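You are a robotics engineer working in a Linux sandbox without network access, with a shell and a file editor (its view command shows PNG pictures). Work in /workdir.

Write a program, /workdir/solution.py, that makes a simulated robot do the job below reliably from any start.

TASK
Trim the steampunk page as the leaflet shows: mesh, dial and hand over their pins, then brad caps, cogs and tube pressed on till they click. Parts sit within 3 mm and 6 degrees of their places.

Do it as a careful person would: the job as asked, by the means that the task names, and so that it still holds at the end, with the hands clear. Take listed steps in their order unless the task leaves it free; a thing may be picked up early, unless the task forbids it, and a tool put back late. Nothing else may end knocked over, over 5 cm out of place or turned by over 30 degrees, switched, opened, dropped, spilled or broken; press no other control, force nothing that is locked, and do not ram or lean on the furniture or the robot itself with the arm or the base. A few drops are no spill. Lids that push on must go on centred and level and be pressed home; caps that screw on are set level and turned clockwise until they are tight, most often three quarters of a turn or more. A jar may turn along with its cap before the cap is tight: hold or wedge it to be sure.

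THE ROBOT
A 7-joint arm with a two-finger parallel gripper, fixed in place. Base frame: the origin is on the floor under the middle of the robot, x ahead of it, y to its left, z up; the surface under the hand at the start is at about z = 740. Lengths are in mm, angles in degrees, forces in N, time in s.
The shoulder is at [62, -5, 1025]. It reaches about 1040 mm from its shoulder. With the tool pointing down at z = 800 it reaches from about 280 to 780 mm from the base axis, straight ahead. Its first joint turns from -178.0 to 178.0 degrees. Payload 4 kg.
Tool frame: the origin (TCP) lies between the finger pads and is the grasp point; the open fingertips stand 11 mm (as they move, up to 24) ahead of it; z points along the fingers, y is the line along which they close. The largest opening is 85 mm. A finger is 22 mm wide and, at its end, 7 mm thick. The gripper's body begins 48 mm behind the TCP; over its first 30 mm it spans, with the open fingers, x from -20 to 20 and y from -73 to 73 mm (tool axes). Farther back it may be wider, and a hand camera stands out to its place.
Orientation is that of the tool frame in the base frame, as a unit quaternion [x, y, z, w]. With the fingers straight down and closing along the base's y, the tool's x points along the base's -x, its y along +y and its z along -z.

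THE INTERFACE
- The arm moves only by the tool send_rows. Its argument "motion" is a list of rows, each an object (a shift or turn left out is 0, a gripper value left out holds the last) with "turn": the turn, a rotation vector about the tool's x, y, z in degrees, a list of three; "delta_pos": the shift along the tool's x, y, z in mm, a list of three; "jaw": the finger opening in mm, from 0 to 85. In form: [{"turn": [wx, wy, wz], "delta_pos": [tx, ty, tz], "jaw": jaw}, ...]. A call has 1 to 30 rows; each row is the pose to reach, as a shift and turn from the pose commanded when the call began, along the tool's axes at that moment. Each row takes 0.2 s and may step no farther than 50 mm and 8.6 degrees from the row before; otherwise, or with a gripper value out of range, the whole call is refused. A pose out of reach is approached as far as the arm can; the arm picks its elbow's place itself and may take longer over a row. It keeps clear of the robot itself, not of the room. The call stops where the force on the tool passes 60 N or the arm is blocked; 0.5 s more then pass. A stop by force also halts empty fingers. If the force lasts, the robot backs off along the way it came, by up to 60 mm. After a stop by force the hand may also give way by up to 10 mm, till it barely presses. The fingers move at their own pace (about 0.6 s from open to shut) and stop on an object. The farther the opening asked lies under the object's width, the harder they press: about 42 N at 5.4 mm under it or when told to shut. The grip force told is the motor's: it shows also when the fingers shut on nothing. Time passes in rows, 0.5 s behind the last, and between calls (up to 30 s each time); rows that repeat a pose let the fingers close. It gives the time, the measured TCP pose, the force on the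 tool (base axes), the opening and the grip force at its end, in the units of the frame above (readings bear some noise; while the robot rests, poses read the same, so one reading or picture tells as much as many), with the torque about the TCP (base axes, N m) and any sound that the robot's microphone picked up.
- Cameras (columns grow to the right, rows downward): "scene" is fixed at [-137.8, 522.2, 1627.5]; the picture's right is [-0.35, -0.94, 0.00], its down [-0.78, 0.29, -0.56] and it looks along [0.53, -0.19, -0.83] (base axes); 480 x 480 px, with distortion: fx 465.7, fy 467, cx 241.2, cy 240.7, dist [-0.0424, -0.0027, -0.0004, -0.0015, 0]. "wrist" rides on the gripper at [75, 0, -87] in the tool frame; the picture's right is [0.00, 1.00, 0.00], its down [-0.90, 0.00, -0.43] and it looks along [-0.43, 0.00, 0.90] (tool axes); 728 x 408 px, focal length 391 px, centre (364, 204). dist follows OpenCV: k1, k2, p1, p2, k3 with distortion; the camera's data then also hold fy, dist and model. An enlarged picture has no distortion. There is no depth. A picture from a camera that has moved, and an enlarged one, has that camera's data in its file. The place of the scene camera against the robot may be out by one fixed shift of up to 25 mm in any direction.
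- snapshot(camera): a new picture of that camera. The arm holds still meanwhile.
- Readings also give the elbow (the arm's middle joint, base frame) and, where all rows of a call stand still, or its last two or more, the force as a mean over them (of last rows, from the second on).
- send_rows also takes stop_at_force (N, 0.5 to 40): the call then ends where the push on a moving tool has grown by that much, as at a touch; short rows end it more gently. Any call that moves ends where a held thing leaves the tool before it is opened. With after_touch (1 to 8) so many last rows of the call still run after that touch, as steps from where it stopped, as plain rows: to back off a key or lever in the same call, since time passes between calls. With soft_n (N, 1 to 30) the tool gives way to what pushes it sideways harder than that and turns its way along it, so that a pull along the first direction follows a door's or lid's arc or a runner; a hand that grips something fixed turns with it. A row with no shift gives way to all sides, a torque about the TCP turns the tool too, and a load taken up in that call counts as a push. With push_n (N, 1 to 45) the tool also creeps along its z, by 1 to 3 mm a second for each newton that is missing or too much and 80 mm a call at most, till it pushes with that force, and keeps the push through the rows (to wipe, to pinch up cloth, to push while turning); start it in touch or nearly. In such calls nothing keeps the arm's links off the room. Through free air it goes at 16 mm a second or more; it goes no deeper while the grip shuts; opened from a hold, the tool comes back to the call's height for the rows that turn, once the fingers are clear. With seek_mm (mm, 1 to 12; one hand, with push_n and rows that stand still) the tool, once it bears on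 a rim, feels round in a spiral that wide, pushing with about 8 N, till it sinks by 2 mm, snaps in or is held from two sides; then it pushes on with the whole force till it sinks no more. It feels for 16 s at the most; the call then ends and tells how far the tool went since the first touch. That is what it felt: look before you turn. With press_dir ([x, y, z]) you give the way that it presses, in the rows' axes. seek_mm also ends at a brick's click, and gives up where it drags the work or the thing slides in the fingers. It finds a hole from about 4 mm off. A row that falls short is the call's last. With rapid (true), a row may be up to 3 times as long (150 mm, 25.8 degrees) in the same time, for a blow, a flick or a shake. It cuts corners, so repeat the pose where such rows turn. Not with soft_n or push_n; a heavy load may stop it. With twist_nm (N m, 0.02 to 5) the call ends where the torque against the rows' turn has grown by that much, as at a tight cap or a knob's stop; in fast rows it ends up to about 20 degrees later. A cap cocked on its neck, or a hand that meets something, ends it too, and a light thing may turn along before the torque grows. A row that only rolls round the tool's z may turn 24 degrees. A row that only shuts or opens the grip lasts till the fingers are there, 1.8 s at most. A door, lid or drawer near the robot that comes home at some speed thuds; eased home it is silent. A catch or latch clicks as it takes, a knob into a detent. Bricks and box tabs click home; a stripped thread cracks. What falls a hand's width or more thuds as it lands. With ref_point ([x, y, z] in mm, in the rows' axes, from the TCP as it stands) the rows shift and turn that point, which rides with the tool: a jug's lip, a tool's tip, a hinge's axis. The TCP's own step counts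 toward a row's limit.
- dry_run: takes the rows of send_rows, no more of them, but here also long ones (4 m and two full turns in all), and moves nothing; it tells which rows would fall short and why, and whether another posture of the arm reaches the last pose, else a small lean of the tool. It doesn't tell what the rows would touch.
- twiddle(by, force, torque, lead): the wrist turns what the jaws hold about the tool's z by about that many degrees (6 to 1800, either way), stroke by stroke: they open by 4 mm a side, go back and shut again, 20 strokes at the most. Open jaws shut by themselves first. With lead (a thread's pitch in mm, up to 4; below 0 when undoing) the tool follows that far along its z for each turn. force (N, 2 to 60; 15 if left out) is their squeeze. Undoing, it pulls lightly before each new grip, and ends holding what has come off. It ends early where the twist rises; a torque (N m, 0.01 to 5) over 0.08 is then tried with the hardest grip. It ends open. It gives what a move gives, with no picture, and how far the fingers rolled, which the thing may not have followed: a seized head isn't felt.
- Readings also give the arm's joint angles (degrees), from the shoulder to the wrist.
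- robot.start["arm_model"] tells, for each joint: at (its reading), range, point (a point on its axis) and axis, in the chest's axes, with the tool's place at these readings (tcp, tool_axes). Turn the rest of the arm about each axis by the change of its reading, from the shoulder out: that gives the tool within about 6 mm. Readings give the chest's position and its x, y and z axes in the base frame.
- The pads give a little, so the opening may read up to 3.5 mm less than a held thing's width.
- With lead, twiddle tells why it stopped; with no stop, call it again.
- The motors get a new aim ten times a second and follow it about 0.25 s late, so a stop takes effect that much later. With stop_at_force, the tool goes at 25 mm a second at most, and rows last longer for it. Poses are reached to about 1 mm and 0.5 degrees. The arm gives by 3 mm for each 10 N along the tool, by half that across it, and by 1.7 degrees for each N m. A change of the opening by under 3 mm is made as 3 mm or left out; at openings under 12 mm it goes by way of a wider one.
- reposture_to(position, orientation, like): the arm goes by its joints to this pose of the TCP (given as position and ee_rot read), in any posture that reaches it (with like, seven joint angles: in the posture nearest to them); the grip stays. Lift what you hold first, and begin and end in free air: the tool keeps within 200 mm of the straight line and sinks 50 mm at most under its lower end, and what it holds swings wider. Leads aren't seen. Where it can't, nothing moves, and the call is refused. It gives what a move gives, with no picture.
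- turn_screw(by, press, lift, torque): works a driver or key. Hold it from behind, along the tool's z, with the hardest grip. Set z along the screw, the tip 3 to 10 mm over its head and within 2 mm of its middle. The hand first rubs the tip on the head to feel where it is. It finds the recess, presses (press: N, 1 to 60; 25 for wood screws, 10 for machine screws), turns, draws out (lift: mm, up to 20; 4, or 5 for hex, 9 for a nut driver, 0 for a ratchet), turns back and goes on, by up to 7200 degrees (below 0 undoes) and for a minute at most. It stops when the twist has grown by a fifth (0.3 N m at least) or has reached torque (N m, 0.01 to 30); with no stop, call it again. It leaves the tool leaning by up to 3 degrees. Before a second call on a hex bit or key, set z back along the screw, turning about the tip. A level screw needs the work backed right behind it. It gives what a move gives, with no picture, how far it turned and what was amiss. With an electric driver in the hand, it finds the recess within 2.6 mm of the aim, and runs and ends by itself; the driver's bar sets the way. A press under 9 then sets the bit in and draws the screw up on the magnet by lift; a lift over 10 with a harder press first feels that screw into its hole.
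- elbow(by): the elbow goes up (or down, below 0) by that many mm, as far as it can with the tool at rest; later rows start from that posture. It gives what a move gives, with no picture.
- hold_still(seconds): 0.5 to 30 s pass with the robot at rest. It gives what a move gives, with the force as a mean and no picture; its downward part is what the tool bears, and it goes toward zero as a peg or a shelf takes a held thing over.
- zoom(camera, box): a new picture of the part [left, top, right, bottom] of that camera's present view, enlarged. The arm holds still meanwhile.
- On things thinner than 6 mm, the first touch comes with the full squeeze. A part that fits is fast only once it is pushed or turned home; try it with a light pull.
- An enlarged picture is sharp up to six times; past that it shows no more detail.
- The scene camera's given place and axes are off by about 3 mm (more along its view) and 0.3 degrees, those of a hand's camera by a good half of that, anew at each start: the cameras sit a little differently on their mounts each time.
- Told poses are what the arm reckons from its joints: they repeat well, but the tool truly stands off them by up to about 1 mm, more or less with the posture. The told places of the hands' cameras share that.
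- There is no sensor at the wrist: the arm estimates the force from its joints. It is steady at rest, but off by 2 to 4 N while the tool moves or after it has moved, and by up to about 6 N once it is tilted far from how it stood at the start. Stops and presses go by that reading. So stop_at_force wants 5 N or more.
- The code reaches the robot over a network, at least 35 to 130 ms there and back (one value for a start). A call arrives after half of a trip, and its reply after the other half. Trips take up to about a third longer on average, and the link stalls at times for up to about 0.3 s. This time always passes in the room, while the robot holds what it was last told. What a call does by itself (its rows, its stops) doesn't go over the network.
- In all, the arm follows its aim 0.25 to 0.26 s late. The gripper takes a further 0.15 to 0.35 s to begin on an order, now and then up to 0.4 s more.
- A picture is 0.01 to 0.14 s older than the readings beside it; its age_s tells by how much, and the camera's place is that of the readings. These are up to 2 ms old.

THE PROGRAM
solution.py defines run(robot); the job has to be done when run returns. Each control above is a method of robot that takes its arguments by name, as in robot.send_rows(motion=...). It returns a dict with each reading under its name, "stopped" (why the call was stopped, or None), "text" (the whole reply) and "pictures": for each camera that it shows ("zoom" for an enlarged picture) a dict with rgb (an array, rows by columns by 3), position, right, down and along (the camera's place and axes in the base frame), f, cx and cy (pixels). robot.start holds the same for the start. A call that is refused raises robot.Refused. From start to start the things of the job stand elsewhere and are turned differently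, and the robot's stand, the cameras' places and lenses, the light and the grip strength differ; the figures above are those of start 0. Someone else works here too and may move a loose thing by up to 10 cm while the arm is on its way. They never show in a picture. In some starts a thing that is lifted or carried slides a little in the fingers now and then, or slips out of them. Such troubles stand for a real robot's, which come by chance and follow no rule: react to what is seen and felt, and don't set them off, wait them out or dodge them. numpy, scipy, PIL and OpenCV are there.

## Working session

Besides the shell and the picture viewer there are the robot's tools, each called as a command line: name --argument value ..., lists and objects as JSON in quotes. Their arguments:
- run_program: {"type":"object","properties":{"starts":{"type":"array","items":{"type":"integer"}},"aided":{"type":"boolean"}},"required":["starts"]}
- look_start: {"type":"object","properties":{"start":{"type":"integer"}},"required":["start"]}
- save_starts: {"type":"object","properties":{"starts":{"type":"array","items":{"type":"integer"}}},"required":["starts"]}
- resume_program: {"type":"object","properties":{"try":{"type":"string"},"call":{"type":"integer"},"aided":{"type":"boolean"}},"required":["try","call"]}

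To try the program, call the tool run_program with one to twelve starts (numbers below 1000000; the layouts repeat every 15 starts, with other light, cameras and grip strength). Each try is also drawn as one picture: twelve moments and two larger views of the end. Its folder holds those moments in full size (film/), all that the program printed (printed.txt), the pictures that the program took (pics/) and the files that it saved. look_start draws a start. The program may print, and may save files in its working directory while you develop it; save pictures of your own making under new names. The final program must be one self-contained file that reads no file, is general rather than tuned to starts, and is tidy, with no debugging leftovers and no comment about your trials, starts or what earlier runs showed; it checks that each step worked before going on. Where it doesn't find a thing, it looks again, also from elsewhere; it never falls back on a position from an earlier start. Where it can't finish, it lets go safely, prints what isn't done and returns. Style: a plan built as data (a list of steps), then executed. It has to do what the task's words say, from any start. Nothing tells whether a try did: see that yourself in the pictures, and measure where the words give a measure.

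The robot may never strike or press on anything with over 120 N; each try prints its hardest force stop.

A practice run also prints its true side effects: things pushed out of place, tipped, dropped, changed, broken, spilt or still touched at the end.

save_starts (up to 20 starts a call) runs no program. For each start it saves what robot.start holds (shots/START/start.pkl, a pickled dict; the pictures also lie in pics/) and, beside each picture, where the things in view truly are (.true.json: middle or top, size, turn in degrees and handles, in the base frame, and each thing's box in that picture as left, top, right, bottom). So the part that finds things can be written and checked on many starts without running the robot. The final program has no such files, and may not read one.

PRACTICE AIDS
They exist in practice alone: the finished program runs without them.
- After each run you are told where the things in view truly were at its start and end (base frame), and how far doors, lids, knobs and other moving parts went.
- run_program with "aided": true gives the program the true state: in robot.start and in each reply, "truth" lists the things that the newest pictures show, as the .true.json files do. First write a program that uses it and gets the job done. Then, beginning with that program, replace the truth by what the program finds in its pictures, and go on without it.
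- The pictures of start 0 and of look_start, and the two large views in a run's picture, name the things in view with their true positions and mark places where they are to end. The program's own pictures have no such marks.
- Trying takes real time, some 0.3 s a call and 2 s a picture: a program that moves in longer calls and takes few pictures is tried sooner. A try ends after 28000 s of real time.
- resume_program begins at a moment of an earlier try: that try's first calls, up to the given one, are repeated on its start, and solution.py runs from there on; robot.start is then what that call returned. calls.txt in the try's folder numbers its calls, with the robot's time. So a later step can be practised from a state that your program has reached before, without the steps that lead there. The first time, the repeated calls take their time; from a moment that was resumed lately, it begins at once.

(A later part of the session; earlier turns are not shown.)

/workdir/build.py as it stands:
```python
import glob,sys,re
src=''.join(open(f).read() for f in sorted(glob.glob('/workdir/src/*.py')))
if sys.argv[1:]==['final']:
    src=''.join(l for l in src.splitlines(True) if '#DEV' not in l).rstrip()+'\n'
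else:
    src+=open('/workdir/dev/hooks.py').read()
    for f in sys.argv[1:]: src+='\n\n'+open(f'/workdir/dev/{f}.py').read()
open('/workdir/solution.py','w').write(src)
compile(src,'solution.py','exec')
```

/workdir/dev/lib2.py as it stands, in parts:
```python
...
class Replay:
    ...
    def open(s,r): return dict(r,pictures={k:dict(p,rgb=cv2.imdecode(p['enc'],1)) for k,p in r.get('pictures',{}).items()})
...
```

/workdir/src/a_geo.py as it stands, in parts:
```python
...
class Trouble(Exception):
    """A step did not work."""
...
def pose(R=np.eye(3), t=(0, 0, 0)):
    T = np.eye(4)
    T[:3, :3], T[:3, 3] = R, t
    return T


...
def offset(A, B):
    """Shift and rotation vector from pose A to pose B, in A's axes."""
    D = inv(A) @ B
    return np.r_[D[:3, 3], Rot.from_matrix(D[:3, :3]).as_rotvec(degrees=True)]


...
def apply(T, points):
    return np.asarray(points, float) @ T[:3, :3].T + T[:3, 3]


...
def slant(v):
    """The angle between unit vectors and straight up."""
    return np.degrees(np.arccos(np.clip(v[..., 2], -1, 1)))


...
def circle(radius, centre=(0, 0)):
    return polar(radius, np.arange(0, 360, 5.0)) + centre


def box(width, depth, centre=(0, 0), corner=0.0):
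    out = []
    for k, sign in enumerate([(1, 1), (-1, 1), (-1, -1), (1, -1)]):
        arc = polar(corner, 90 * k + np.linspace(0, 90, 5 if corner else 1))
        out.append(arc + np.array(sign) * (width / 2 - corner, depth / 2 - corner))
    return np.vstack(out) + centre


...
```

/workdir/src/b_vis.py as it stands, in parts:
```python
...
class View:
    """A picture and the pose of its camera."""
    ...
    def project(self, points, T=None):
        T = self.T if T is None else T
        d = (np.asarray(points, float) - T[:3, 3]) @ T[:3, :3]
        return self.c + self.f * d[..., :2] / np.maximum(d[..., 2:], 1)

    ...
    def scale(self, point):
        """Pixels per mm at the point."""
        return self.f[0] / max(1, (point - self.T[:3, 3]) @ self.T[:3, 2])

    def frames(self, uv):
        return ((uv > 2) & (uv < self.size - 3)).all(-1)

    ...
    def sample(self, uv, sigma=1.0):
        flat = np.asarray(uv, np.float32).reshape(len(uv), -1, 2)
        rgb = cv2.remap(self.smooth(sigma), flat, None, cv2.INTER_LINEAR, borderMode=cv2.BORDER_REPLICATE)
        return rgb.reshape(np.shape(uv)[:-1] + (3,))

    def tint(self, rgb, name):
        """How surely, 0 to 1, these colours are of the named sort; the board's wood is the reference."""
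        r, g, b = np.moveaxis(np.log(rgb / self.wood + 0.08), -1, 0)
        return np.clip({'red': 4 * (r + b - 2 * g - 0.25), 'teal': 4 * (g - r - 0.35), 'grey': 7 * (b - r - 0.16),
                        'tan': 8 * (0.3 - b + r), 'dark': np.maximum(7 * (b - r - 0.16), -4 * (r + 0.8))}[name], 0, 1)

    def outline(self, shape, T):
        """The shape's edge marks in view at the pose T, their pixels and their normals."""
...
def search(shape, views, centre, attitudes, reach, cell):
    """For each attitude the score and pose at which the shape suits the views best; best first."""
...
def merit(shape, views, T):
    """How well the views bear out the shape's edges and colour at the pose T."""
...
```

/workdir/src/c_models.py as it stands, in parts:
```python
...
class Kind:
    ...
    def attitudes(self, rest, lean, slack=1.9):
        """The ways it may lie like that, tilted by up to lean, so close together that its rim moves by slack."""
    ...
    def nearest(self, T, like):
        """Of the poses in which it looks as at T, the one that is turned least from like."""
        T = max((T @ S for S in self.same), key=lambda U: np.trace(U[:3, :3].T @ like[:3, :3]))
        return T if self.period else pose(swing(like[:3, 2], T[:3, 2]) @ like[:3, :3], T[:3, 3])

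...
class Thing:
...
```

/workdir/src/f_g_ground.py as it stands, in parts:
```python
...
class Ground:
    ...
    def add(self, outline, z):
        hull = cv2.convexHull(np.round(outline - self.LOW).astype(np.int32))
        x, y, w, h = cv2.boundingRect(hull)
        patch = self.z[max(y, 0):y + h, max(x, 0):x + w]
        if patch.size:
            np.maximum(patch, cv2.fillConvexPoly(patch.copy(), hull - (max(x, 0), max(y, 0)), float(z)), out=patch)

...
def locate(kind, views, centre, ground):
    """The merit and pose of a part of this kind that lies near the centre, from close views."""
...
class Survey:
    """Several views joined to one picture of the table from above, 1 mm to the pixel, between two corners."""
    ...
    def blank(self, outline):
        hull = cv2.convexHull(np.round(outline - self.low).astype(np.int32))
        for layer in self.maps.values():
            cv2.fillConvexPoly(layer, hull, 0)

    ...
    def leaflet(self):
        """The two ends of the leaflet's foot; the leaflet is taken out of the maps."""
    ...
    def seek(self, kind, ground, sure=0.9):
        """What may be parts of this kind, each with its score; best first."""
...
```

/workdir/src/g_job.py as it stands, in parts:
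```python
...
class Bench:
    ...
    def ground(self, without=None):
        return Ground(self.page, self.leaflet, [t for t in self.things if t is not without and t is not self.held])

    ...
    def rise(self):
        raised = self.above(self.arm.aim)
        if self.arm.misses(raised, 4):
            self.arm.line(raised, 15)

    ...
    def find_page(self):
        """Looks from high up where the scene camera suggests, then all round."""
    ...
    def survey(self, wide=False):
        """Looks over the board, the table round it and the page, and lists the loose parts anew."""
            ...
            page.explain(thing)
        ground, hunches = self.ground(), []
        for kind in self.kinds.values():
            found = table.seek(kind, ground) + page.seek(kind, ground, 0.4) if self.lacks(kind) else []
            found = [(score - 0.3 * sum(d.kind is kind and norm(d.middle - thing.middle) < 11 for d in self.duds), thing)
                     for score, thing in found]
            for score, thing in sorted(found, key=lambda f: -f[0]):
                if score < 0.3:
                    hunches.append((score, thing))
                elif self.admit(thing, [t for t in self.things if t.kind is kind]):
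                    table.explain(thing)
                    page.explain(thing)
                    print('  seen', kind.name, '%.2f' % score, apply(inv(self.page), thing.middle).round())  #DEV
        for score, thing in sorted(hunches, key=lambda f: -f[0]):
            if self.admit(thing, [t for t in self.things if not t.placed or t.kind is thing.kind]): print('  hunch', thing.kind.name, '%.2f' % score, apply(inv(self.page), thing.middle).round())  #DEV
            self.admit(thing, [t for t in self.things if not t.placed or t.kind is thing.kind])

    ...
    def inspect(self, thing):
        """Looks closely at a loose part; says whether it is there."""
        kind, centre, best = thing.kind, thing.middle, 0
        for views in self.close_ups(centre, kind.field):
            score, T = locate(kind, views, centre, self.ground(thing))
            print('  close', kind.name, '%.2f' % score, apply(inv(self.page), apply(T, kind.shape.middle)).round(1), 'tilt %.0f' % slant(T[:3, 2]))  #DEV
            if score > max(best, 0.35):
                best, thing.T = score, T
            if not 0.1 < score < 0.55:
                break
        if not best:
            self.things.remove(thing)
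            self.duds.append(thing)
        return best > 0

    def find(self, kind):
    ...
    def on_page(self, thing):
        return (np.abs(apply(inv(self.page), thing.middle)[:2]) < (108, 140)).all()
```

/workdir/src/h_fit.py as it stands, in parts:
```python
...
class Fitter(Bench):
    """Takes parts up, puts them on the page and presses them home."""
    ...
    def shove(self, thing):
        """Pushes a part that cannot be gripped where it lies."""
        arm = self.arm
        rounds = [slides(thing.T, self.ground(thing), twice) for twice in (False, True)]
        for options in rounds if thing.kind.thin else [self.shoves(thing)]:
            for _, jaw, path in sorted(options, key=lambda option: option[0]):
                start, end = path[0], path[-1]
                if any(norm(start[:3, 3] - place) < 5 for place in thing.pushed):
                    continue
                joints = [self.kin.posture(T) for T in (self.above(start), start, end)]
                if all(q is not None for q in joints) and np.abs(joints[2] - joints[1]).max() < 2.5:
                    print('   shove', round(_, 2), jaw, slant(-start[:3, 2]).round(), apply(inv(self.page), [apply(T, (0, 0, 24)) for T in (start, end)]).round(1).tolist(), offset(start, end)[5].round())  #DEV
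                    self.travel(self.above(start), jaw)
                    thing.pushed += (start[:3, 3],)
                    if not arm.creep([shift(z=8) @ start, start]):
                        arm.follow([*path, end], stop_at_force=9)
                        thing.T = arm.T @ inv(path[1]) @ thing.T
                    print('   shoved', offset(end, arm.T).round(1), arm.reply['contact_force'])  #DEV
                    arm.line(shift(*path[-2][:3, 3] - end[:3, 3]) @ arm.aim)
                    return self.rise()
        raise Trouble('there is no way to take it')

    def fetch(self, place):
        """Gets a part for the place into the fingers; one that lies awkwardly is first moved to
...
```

```bash
cd /workdir && python - <<'E'
p='/workdir/src/g_job.py'; s=open(p).read()
s=s.replace("""                    hunches.append((score, thing))
""","""                    hunches.append((score - 0.15 * self.on_page(thing), thing))  # its print is easily mistaken
""")
s=s.replace("""            if score > max(best, 0.35):
                best, thing.T = score, T
            if not 0.1 < score < 0.55:
                break
        if not best:
            self.things.remove(thing)
            self.duds.append(thing)
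        return best > 0
""","""            if any(t.placed and norm(t.middle - apply(T, kind.shape.middle)) < 6 for t in self.things):
                continue  # that is a part which has been fitted
            if score > max(best, 0.35):
                best, thing.T = score, T
            if not 0.1 < score < 0.55:
                break
        if not best:
            self.dismiss(thing)
        return best > 0

    def dismiss(self, thing):
        \"\"\"Strikes the thing off the list; further surveys will prefer other places for it.\"\"\"
        self.things.remove(thing)
        self.duds.append(thing)
""")
open(p,'w').write(s)
p='/workdir/src/h_fit.py'; s=open(p).read()
s=s.replace("""                    return self.rise()
        raise Trouble('there is no way to take it')
""","""                    return self.rise()
        self.dismiss(thing)
        raise Trouble('there is no way to take it')
""")
open(p,'w').write(s)
E
diff src_bak_050/g_job.py src/g_job.py; cat > dev/w4.py <<'E'
exec(open('/workdir/dev/lib2.py').read())
import builtins
def print(*a,**k): pass
r=Replay('054_start144'); f=Fitter(r); f.find_page()
V=[]; L=f.look
f.look=lambda *a,**k: (V.extend(v:=L(*a,**k)),v)[1]
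f.survey(); k=f.kinds['small cog']; g=f.ground()
t=[t for t in f.things if t.kind is k][0]; f.things.remove(t); g=f.ground()
S=Survey(V[:-1],f.page,(-600,-207),(600,330)); S.leaflet(); S.blank(box(191,255))
builtins.print([(round(s,2),apply(inv(f.page),t.middle).round(),round(slant(t.T[:3,2]))) for s,t in S.seek(k,g)])
out=[]
for v in V[:-1]:
    uv=v.project(t.middle)
    if v.frames(uv):
        im=cv2.resize(cv2.getRectSubPix(v.rgb,(80,80),tuple(map(float,uv))),None,fx=6,fy=6,interpolation=cv2.INTER_CUBIC)
        im2=im.copy()
        for p in v.outline(k.shape,t.T)[1]: cv2.circle(im2,tuple(((p-uv+39.5+.5)*6).astype(int).tolist()),1,(0,255,0),-1)
        out+= [im,im2]; builtins.print(uv.round(),v.scale(t.middle))
cv2.imwrite('/tmp/w4.png',np.hstack(out)[:,:,::-1])
E
OMP_NUM_THREADS=1 python dev/w4.py
```

```text
187c187
<                     hunches.append((score, thing))
---
>                     hunches.append((score - 0.15 * self.on_page(thing), thing))  # its print is easily mistaken
219a220,221
>             if any(t.placed and norm(t.middle - apply(T, kind.shape.middle)) < 6 for t in self.things):
>                 continue  # that is a part which has been fitted
225,226c227
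<             self.things.remove(thing)
<             self.duds.append(thing)
---
>             self.dismiss(thing)
227a229,233
> 
>     def dismiss(self, thing):
>         """Strikes the thing off the list; further surveys will prefer other places for it."""
>         self.things.remove(thing)
>         self.duds.append(thing)
[(np.float32(0.22), array([186., 129.,  11.]), 0), (np.float32(0.17), array([165., 130.,  11.]), 0), (np.float32(0.09), array([-125., -148.,    3.]), 0), (np.float32(0.08), array([-285.,  191.,   12.]), 0), (np.float32(0.05), array([-305.,  172.,   12.]), 0)]
[135. 275.] 1.559523046393417
```

View /tmp/w4.png

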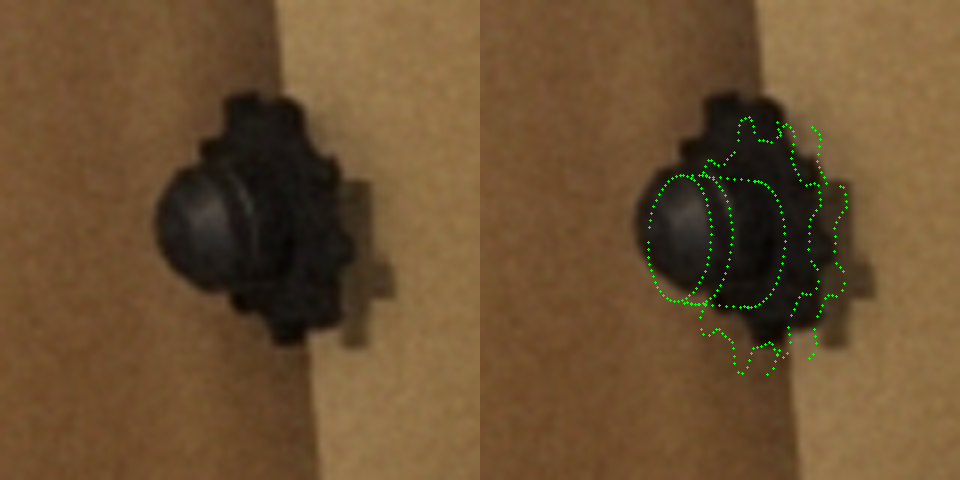

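```bash
cd /workdir && cat >> dev/w4.py <<'E'
zs=[i for i,(n,kw,rep) in enumerate(r.log) if n=='zoom']
vs=[]
for i in zs:
    if 683<r.log[i][2]['t']<705:
        v=View(pic(r.log[i][2]),f.arm.mount,f.arm.wood)
        if norm(v.project(t.middle)-v.size/2)<60 and norm(v.T[:3,3]-t.middle)<200: vs.append(v)
s,T=locate(k,vs[2:4],t.middle,g); builtins.print(len(vs),s,apply(inv(f.page),apply(T,k.shape.middle)),slant(T[:3,2]), 'survey had', slant(t.T[:3,2]), offset(T,k.nearest(t.T,T)))
for v in V[:-1]:
    if v.frames(v.project(t.middle)):
        c=apply(T,k.shape.middle)
        builtins.print('true attitude',search(k.shape,[v],c,[T[:3,:3]],8,1.0)[0][0],'merit',merit(k.shape,[v],T),'tint',v.tint(v.sample(v.project(apply(T,k.shape.spots))),'dark').mean())
        for slack in (3.0,2.0):
            A=k.attitudes(k.rest,k.lean,slack); b=search(k.shape,[v],c,A,8,1.0)[0]
            builtins.print(slack,len(A),b[0],offset(T,k.nearest(b[1],T)))
        builtins.print('flat',[(round(b[0],2),(apply(b[1],k.shape.middle)-c).round(1)) for b in search(k.shape,[v],c,k.attitudes(k.rest,0,2.4),10,1.0)[:3]])
        builtins.print(v.wood, v.sample(v.project(c[None])))
E
OMP_NUM_THREADS=1 python dev/w4.py
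```

```text
[(np.float32(0.22), array([186., 129.,  11.]), 0), (np.float32(0.17), array([165., 130.,  11.]), 0), (np.float32(0.09), array([-125., -148.,    3.]), 0), (np.float32(0.08), array([-285.,  191.,   12.]), 0), (np.float32(0.05), array([-305.,  172.,   12.]), 0)]
[135. 275.] 1.559523046393417Traceback (most recent call last):
  File "/workdir/dev/w4.py", line 23, in <module>
    if 683<r.log[i][2]['t']<705:
           ~~~~~~~~~~~^^^^^
KeyError: 't'
```

```bash
cd /workdir && sed -i "s/    if 683<r.log\[i\]\[2\]\['t'\]<705:/    if i>400:/" dev/w4.py && OMP_NUM_THREADS=1 python dev/w4.py
```

```text
[(np.float32(0.22), array([186., 129.,  11.]), 0), (np.float32(0.17), array([165., 130.,  11.]), 0), (np.float32(0.09), array([-125., -148.,    3.]), 0), (np.float32(0.08), array([-285.,  191.,   12.]), 0), (np.float32(0.05), array([-305.,  172.,   12.]), 0)]
[135. 275.] 1.559523046393417Traceback (most recent call last):
  File "/workdir/dev/w4.py", line 26, in <module>
    s,T=locate(k,vs[2:4],t.middle,g); builtins.print(len(vs),s,apply(inv(f.page),apply(T,k.shape.middle)),slant(T[:3,2]), 'survey had', slant(t.T[:3,2]), offset(T,k.nearest(t.T,T)))
        ~~~~~~^^^^^^^^^^^^^^^^^^^^^^
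  File "<string>", line 953, in locate
  File "<string>", line 411, in search
ValueError: not enough values to unpack (expected 2, got 0)
```

```bash
cd /workdir && sed -i "s/    if i>400:/    if i>300:/; s/norm(v.project(t.middle)-v.size\/2)<60 and norm(v.T\[:3,3\]-t.middle)<200: vs.append(v)/norm(v.project(t.middle)-v.size\/2)<90 and norm(v.T[:3,3]-t.middle)<200: vs.append(v); builtins.print('use',i)/; s/vs\[2:4\]/vs[:2]/" dev/w4.py && OMP_NUM_THREADS=1 python dev/w4.py
```

```text
[(np.float32(0.22), array([186., 129.,  11.]), 0), (np.float32(0.17), array([165., 130.,  11.]), 0), (np.float32(0.09), array([-125., -148.,    3.]), 0), (np.float32(0.08), array([-285.,  191.,   12.]), 0), (np.float32(0.05), array([-305.,  172.,   12.]), 0)]
[135. 275.] 1.559523046393417
use 393
use 395
use 397
use 399
use 402
5 0.4540012192726135 [-124.37 -150.23    0.7 ] 34.76857174614288 survey had 43.68394253339296 [  5.27  -1.32   0.57  -8.75 -11.15  -0.06]
true attitude 0.21697731 merit 0.2964248301047344 tint 0.935375830020593
3.0 100 0.18559077 [  2.36  -0.63  -0.58 -10.61  -9.51  19.84]
2.0 366 0.25374863 [ 1.31  0.57 -0.81  1.16 -1.79  2.57]
flat [(np.float32(0.09), array([0., 2., 0.])), (np.float32(0.09), array([1., 1., 0.])), (np.float32(0.07), array([1., 2., 0.]))]
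[145.59 114.97  73.87] [[59.11 52.15 46.46]]
```

```bash
cd /workdir && cat > dev/x9.py <<'E'
_attach, _planted = Fitter.attach, set()
def attach(self, place):
    if place.part in ('small cog', 'middle cog') or (place.part == 'cap' and place.at[1] < 0):
        if place not in _planted:
            _planted.add(place); kind = self.kinds[place.part]
            cap = [t for t in self.things if t.placed and t.kind.name == 'cap'][0]
            self.things = [t for t in self.things if t.placed or t.kind is not kind]
            self.things.append(Thing(kind, pose(self.page[:3, :3], cap.middle - kind.shape.middle)))
            self.glances[1:] = []
            print('PLANTED', place.part)
    return _attach(self, place)
Fitter.attach = attach
E
python build.py x9 main
```

```text
(no output)
```

run_program --starts '[144,125,9,148]' --aided true

```text
start 144: the program ran to its end; ended at 1057 s after 615 calls; force stops 0; side effects: none; picture: runs/055_start144/film.png
truly, at the start (base frame, mm): stiffened mesh patch middle [237.0, 647.0, 758.0], turned -45.0 degrees; pocket watch dial middle [526.0, 441.0, 753.0], turned 152.0 degrees; red watch hand middle [489.0, 376.0, 753.0], turned -43.0 degrees; silver brad cap middle [187.0, 373.0, 746.0], turned 23.0 degrees; silver brad cap middle [480.0, 299.0, 755.0], turned 127.0 degrees; silver brad cap middle [433.0, 319.0, 755.0], turned 180.0 degrees; large page cog middle [37.0, 576.0, 756.0], turned -136.0 degrees; middle page cog middle [11.0, 653.0, 747.0], turned 143.0 degrees; small page cog middle [114.0, 465.0, 754.0], turned 72.0 degrees; teal glitter tube middle [235.0, 829.0, 747.0], turned 177.0 degrees; mesh-printed board page middle [308.0, 484.0, 763.0], turned -45.0 degrees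; page project board middle [308.0, 484.0, 748.0], turned -45.0 degrees
truly, at the end (base frame, mm): stiffened mesh patch middle [297.0, 545.0, 754.0], turned -45.0 degrees; pocket watch dial middle [384.0, 505.0, 757.0], turned -45.0 degrees; red watch hand middle [388.0, 498.0, 765.0], turned -13.0 degrees; silver brad cap middle [322.0, 570.0, 761.0], turned -7.0 degrees; silver brad cap middle [379.0, 500.0, 775.0], turned 118.0 degrees; silver brad cap middle [271.0, 519.0, 761.0], turned 96.0 degrees; large page cog middle [293.0, 399.0, 762.0], turned -165.0 degrees; middle page cog middle [293.0, 447.0, 762.0], turned -45.0 degrees; small page cog middle [327.0, 441.0, 762.0], turned 37.0 degrees; teal glitter tube middle [213.0, 455.0, 764.0], turned 135.0 degrees; mesh-printed board page middle [307.0, 484.0, 763.0], turned -45.0 degrees; page project board middle [308.0, 484.0, 748.0], turned -45.0 degrees; page leaflet middle [433.0, 798.0, 873.0], turned -46.0 degrees

start 125: the program ran to its end; ended at 961 s after 537 calls; force stops 0; side effects: none; picture: runs/055_start125/film.png
truly, at the start (base frame, mm): stiffened mesh patch middle [308.0, 647.0, 758.0], turned -45.0 degrees; pocket watch dial middle [607.0, 392.0, 753.0], turned 102.0 degrees; red watch hand middle [612.0, 468.0, 745.0], turned -40.0 degrees; silver brad cap middle [530.0, 210.0, 755.0], turned 95.0 degrees; silver brad cap middle [491.0, 195.0, 755.0], turned 126.0 degrees; silver brad cap middle [433.0, 311.0, 755.0], turned -141.0 degrees; large page cog middle [176.0, 665.0, 756.0], turned -110.0 degrees; middle page cog middle [133.0, 510.0, 753.0], turned 15.0 degrees; small page cog middle [57.0, 613.0, 752.0], turned -172.0 degrees; teal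 glitter tube middle [282.0, 812.0, 747.0], turned 148.0 degrees; mesh-printed board page middle [378.0, 484.0, 763.0], turned -45.0 degrees; page project board middle [378.0, 484.0, 748.0], turned -45.0 degrees
truly, at the end (base frame, mm): stiffened mesh patch middle [368.0, 544.0, 754.0], turned -45.0 degrees; pocket watch dial middle [457.0, 505.0, 757.0], turned -45.0 degrees; red watch hand middle [459.0, 498.0, 765.0], turned -15.0 degrees; silver brad cap middle [451.0, 500.0, 775.0], turned 62.0 degrees; silver brad cap middle [394.0, 570.0, 761.0], turned -29.0 degrees; silver brad cap middle [343.0, 519.0, 761.0], turned -71.0 degrees; large page cog middle [365.0, 400.0, 762.0], turned -164.0 degrees; middle page cog middle [365.0, 447.0, 762.0], turned -45.0 degrees; small page cog middle [399.0, 441.0, 762.0], turned 155.0 degrees; teal glitter tube middle [284.0, 455.0, 764.0], turned 135.0 degrees; mesh-printed board page middle [379.0, 484.0, 763.0], turned -45.0 degrees; page project board middle [378.0, 484.0, 748.0], turned -45.0 degrees; page leaflet middle [639.0, 683.0, 873.0], turned -28.0 degrees

start 9: the program ran to its end; ended at 1039 s after 577 calls; force stops 0; side effects: none; picture: runs/055_start9/film.png
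truly, at the start (base frame, mm): stiffened mesh patch middle [237.0, 647.0, 758.0], turned -45.0 degrees; pocket watch dial middle [526.0, 441.0, 753.0], turned 152.0 degrees; red watch hand middle [489.0, 376.0, 753.0], turned -43.0 degrees; silver brad cap middle [187.0, 373.0, 746.0], turned 23.0 degrees; silver brad cap middle [480.0, 299.0, 755.0], turned 127.0 degrees; silver brad cap middle [433.0, 319.0, 755.0], turned 180.0 degrees; large page cog middle [37.0, 576.0, 756.0], turned -136.0 degrees; middle page cog middle [11.0, 653.0, 747.0], turned 143.0 degrees; small page cog middle [114.0, 465.0, 754.0], turned 72.0 degrees; teal glitter tube middle [235.0, 829.0, 747.0], turned 177.0 degrees; mesh-printed board page middle [308.0, 484.0, 763.0], turned -45.0 degrees; page project board middle [308.0, 484.0, 748.0], turned -45.0 degrees
truly, at the end (base frame, mm): stiffened mesh patch middle [297.0, 545.0, 754.0], turned -45.0 degrees; pocket watch dial middle [386.0, 505.0, 757.0], turned -45.0 degrees; red watch hand middle [388.0, 498.0, 765.0], turned -13.0 degrees; silver brad cap middle [323.0, 570.0, 761.0], turned -47.0 degrees; silver brad cap middle [380.0, 500.0, 775.0], turned 163.0 degrees; silver brad cap middle [272.0, 519.0, 761.0], turned 84.0 degrees; large page cog middle [294.0, 400.0, 762.0], turned -165.0 degrees; middle page cog middle [294.0, 447.0, 762.0], turned -45.0 degrees; small page cog middle [328.0, 441.0, 762.0], turned -5.0 degrees; teal glitter tube middle [213.0, 455.0, 764.0], turned 135.0 degrees; mesh-printed board page middle [308.0, 485.0, 763.0], turned -45.0 degrees; page project board middle [308.0, 484.0, 748.0], turned -45.0 degrees; page leaflet middle [433.0, 798.0, 873.0], turned -46.0 degrees

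start 148: the program ran to its end; ended at 935 s after 551 calls; force stops 0; side effects: none; picture: runs/055_start148/film.png
truly, at the start (base frame, mm): stiffened mesh patch middle [237.0, 718.0, 758.0], turned -45.0 degrees; pocket watch dial middle [509.0, 454.0, 753.0], turned 36.0 degrees; red watch hand middle [604.0, 473.0, 744.0], turned -57.0 degrees; silver brad cap middle [402.0, 296.0, 755.0], turned -166.0 degrees; silver brad cap middle [407.0, 465.0, 755.0], turned -155.0 degrees; silver brad cap middle [192.0, 438.0, 746.0], turned 146.0 degrees; large page cog middle [90.0, 557.0, 754.0], turned 62.0 degrees; middle page cog middle [134.0, 663.0, 756.0], turned 81.0 degrees; small page cog middle [149.0, 598.0, 756.0], turned -67.0 degrees; teal glitter tube middle [107.0, 824.0, 747.0], turned 62.0 degrees; mesh-printed board page middle [308.0, 555.0, 763.0], turned -45.0 degrees; page project board middle [308.0, 555.0, 748.0], turned -45.0 degrees
truly, at the end (base frame, mm): stiffened mesh patch middle [297.0, 616.0, 754.0], turned -45.0 degrees; pocket watch dial middle [385.0, 576.0, 757.0], turned -44.0 degrees; red watch hand middle [388.0, 569.0, 765.0], turned -12.0 degrees; silver brad cap middle [322.0, 641.0, 761.0], turned 96.0 degrees; silver brad cap middle [379.0, 571.0, 775.0], turned -62.0 degrees; silver brad cap middle [271.0, 590.0, 761.0], turned 55.0 degrees; large page cog middle [293.0, 470.0, 762.0], turned 15.0 degrees; middle page cog middle [293.0, 518.0, 762.0], turned -45.0 degrees; small page cog middle [327.0, 512.0, 762.0], turned 152.0 degrees; teal glitter tube middle [213.0, 526.0, 764.0], turned -45.0 degrees; mesh-printed board page middle [307.0, 555.0, 763.0], turned -45.0 degrees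; page project board middle [308.0, 555.0, 748.0], turned -45.0 degrees; page leaflet middle [592.0, 733.0, 873.0], turned -38.0 degrees
```

```bash
cd /workdir; for s in 144 125 9 148; do echo "=== $s"; sed -n '/PLANTED/,$p' runs/055_start$s/log.txt | grep "PLANTED\|TROUBLE\|close\|hunch\|seen small\|Stopped\|Not done\|trimmed\|Error" | cut -c1-100; done
```

```text
=== 144
PLANTED cap
 close cap 0.41 [40.1 61.6 20. ] tilt 180
 close cap 0.29 [38.2 59.9 35.3] tilt 0
 hunch small cog 0.18 [-124. -148. 3.]
 close cap 0.28 [39.7 61.1 19.6] tilt 172
 close cap 0.29 [30.3 62.2 31.1] tilt 112
 hunch small cog 0.16 [-123. -147. 3.]
 close cap 0.82 [206.5 -28.3 2. ] tilt 0
 close large cog 0.82 [-256. -126.8 3.1] tilt 0
PLANTED middle cog
 close middle cog 0.34 [40.4 61.2 17.1] tilt 0
 close middle cog 0.34 [39.9 62. 17.1] tilt 0
 hunch small cog 0.16 [-125. -147. 3.]
 close middle cog 0.83 [-329.5 -90.6 -5.9] tilt 0
PLANTED small cog
 close small cog 0.39 [40.1 61. 22.6] tilt 0
 close small cog 0.30 [39.8 60.9 19.4] tilt 2
 seen small cog 0.37 [ 45. -17. 7.]
 close small cog 0.28 [ 44.9 -16.2 7. ] tilt 0
 close small cog 0.24 [ 44.8 -17.4 7. ] tilt 0
 hunch small cog 0.18 [-125. -148. 3.]
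 close small cog 0.49 [-123.8 -149.9 0.4] tilt 36
 close small cog 0.57 [-123.5 -150.2 0.2] tilt 39
 close tube 0.71 [-295.2 192. -6.9] tilt 90
 close tube 0.79 [-283.6 181.2 -6.6] tilt 90
The page is trimmed.
=== 125
PLANTED cap
 close cap 0.34 [40.4 60.2 35.8] tilt 0
 close cap 0.32 [39.5 61. 19.8] tilt 1
 seen small cog 0.33 [-318. -137. -6.]
 close cap 0.87 [160.9 -84.5 1.4] tilt 1
 close large cog 0.80 [-271. -14.6 3.4] tilt 0
PLANTED middle cog
 close middle cog 0.33 [40.9 63.1 17.1] tilt 0
 close middle cog 0.27 [39. 63.9 31.8] tilt 0
 seen small cog 0.34 [-315. -136. -6.]
 close middle cog 0.81 [-191.5 -155.1 0. ] tilt 19
PLANTED small cog
 close small cog 0.24 [40.4 60.4 31.8] tilt 0
 close small cog 0.40 [40.2 62.4 21.6] tilt 2
 seen small cog 0.37 [ 45. -17. 7.]
 close small cog 0.17 [ 45. -16.5 7. ] tilt 0
 close small cog 0.19 [ 44.7 -16.4 7. ] tilt 0
 seen small cog 0.37 [-317. -135. 3.]
 close small cog 0.68 [-318.2 -135.6 -0.4] tilt 29
 close tube 0.56 [-299.3 164.5 -5.9] tilt 90
The page is trimmed.
=== 9
PLANTED cap
 close cap 0.31 [40.2 60.9 35.3] tilt 0
 close cap 0.25 [39.4 60.8 18.8] tilt 1
 hunch small cog 0.16 [-124. -149. 3.]
 close cap 0.33 [40.2 62.3 18.4] tilt 179
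 close cap 0.25 [39.1 62.2 35.3] tilt 0
 hunch small cog 0.18 [-124. -149. 3.]
 close cap 0.83 [205.9 -27.9 2.5] tilt 1
 close large cog 0.81 [-255.8 -127.6 2.4] tilt 0
PLANTED middle cog
 close middle cog 0.31 [40.5 62.3 17.7] tilt 0
 close middle cog 0.28 [38.1 62.8 34.2] tilt 0
 seen small cog 0.32 [40. 61. 18.]
 close middle cog 0.81 [-329. -91.4 -7.3] tilt 0
PLANTED small cog
 close small cog 0.36 [40. 62.4 21.8] tilt 1
 close small cog 0.39 [39.6 62.5 22.6] tilt 0
 seen small cog 0.41 [ 44. -16. 7.]
 close small cog 0.21 [ 44.8 -15.5 7. ] tilt 0
 close small cog 0.20 [ 44.4 -15.8 7. ] tilt 0
 hunch small cog 0.18 [-125. -149. 3.]
 close small cog 0.57 [-123.7 -150.7 0.1] tilt 40
 close tube 0.49 [-295.1 191.6 -6.7] tilt 90
 close tube 0.49 [-295. 191.8 -6.1] tilt 90
 close tube 0.80 [-281.8 177.8 -6. ] tilt 90
TROUBLE the fingers missed it
 close tube -0.30 [-282.7 186.2 -13.9] tilt 95
 close tube 0.57 [-298.3 190.4 -6. ] tilt 90
 close tube 0.68 [-284.5 178.5 -6.4] tilt 90
The page is trimmed.
=== 148
PLANTED cap
 close cap 0.37 [39.8 62.2 19.8] tilt 178
 close cap 0.29 [38.3 63.2 35.1] tilt 0
 seen small cog 0.49 [-142. -81. 3.]
 close cap 0.26 [39.9 62.6 13.9] tilt 5
 close cap 0.29 [41.1 62. 22.1] tilt 27
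 seen small cog 0.45 [-142. -82. 3.]
 close cap 0.88 [ 1. -164.4 -7. ] tilt 0
 close large cog 0.79 [-155.3 -152.6 0.8] tilt 17
PLANTED middle cog
 close middle cog 0.34 [40.9 62.4 20. ] tilt 0
 close middle cog 0.23 [36.9 62. 34.4] tilt 0
 seen small cog 0.42 [-142. -81. 3.]
 close middle cog 0.80 [-199.1 -45.9 2.6] tilt 0
TROUBLE the fingers missed it
 close middle cog 0.11 [-188.3 -49.7 3. ] tilt 0
 close middle cog 0.11 [-193.3 -48.4 3. ] tilt 0
 seen small cog 0.45 [-142. -82. 3.]
 close middle cog 0.92 [-262.6 -72.5 3. ] tilt 0
PLANTED small cog
 close small cog 0.38 [39.7 62.2 21.8] tilt 1
 close small cog 0.34 [39.8 62. 21.6] tilt 0
 seen small cog 0.44 [-143. -82. 3.]
 close small cog 0.68 [-142.2 -82. 2.6] tilt 0
 close tube 0.79 [-331.7 48.6 -6.3] tilt 90
The page is trimmed.
```

```bash
cd /workdir && python build.py final && cp solution.py final_v5.py && awk 'length>130' solution.py | wc -l; grep -c DEV solution.py; diff final_v4.py solution.py
```

```text
0
0
1381c1381
<                     hunches.append((score, thing))
---
>                     hunches.append((score - 0.15 * self.on_page(thing), thing))  # its print is easily mistaken
1410a1411,1412
>             if any(t.placed and norm(t.middle - apply(T, kind.shape.middle)) < 6 for t in self.things):
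>                 continue  # that is a part which has been fitted
1416,1417c1418
<             self.things.remove(thing)
<             self.duds.append(thing)
---
>             self.dismiss(thing)
1419a1421,1425
>     def dismiss(self, thing):
>         """Strikes the thing off the list; further surveys will prefer other places for it."""
>         self.things.remove(thing)
>         self.duds.append(thing)
> 
1631a1638
>         self.dismiss(thing)
```

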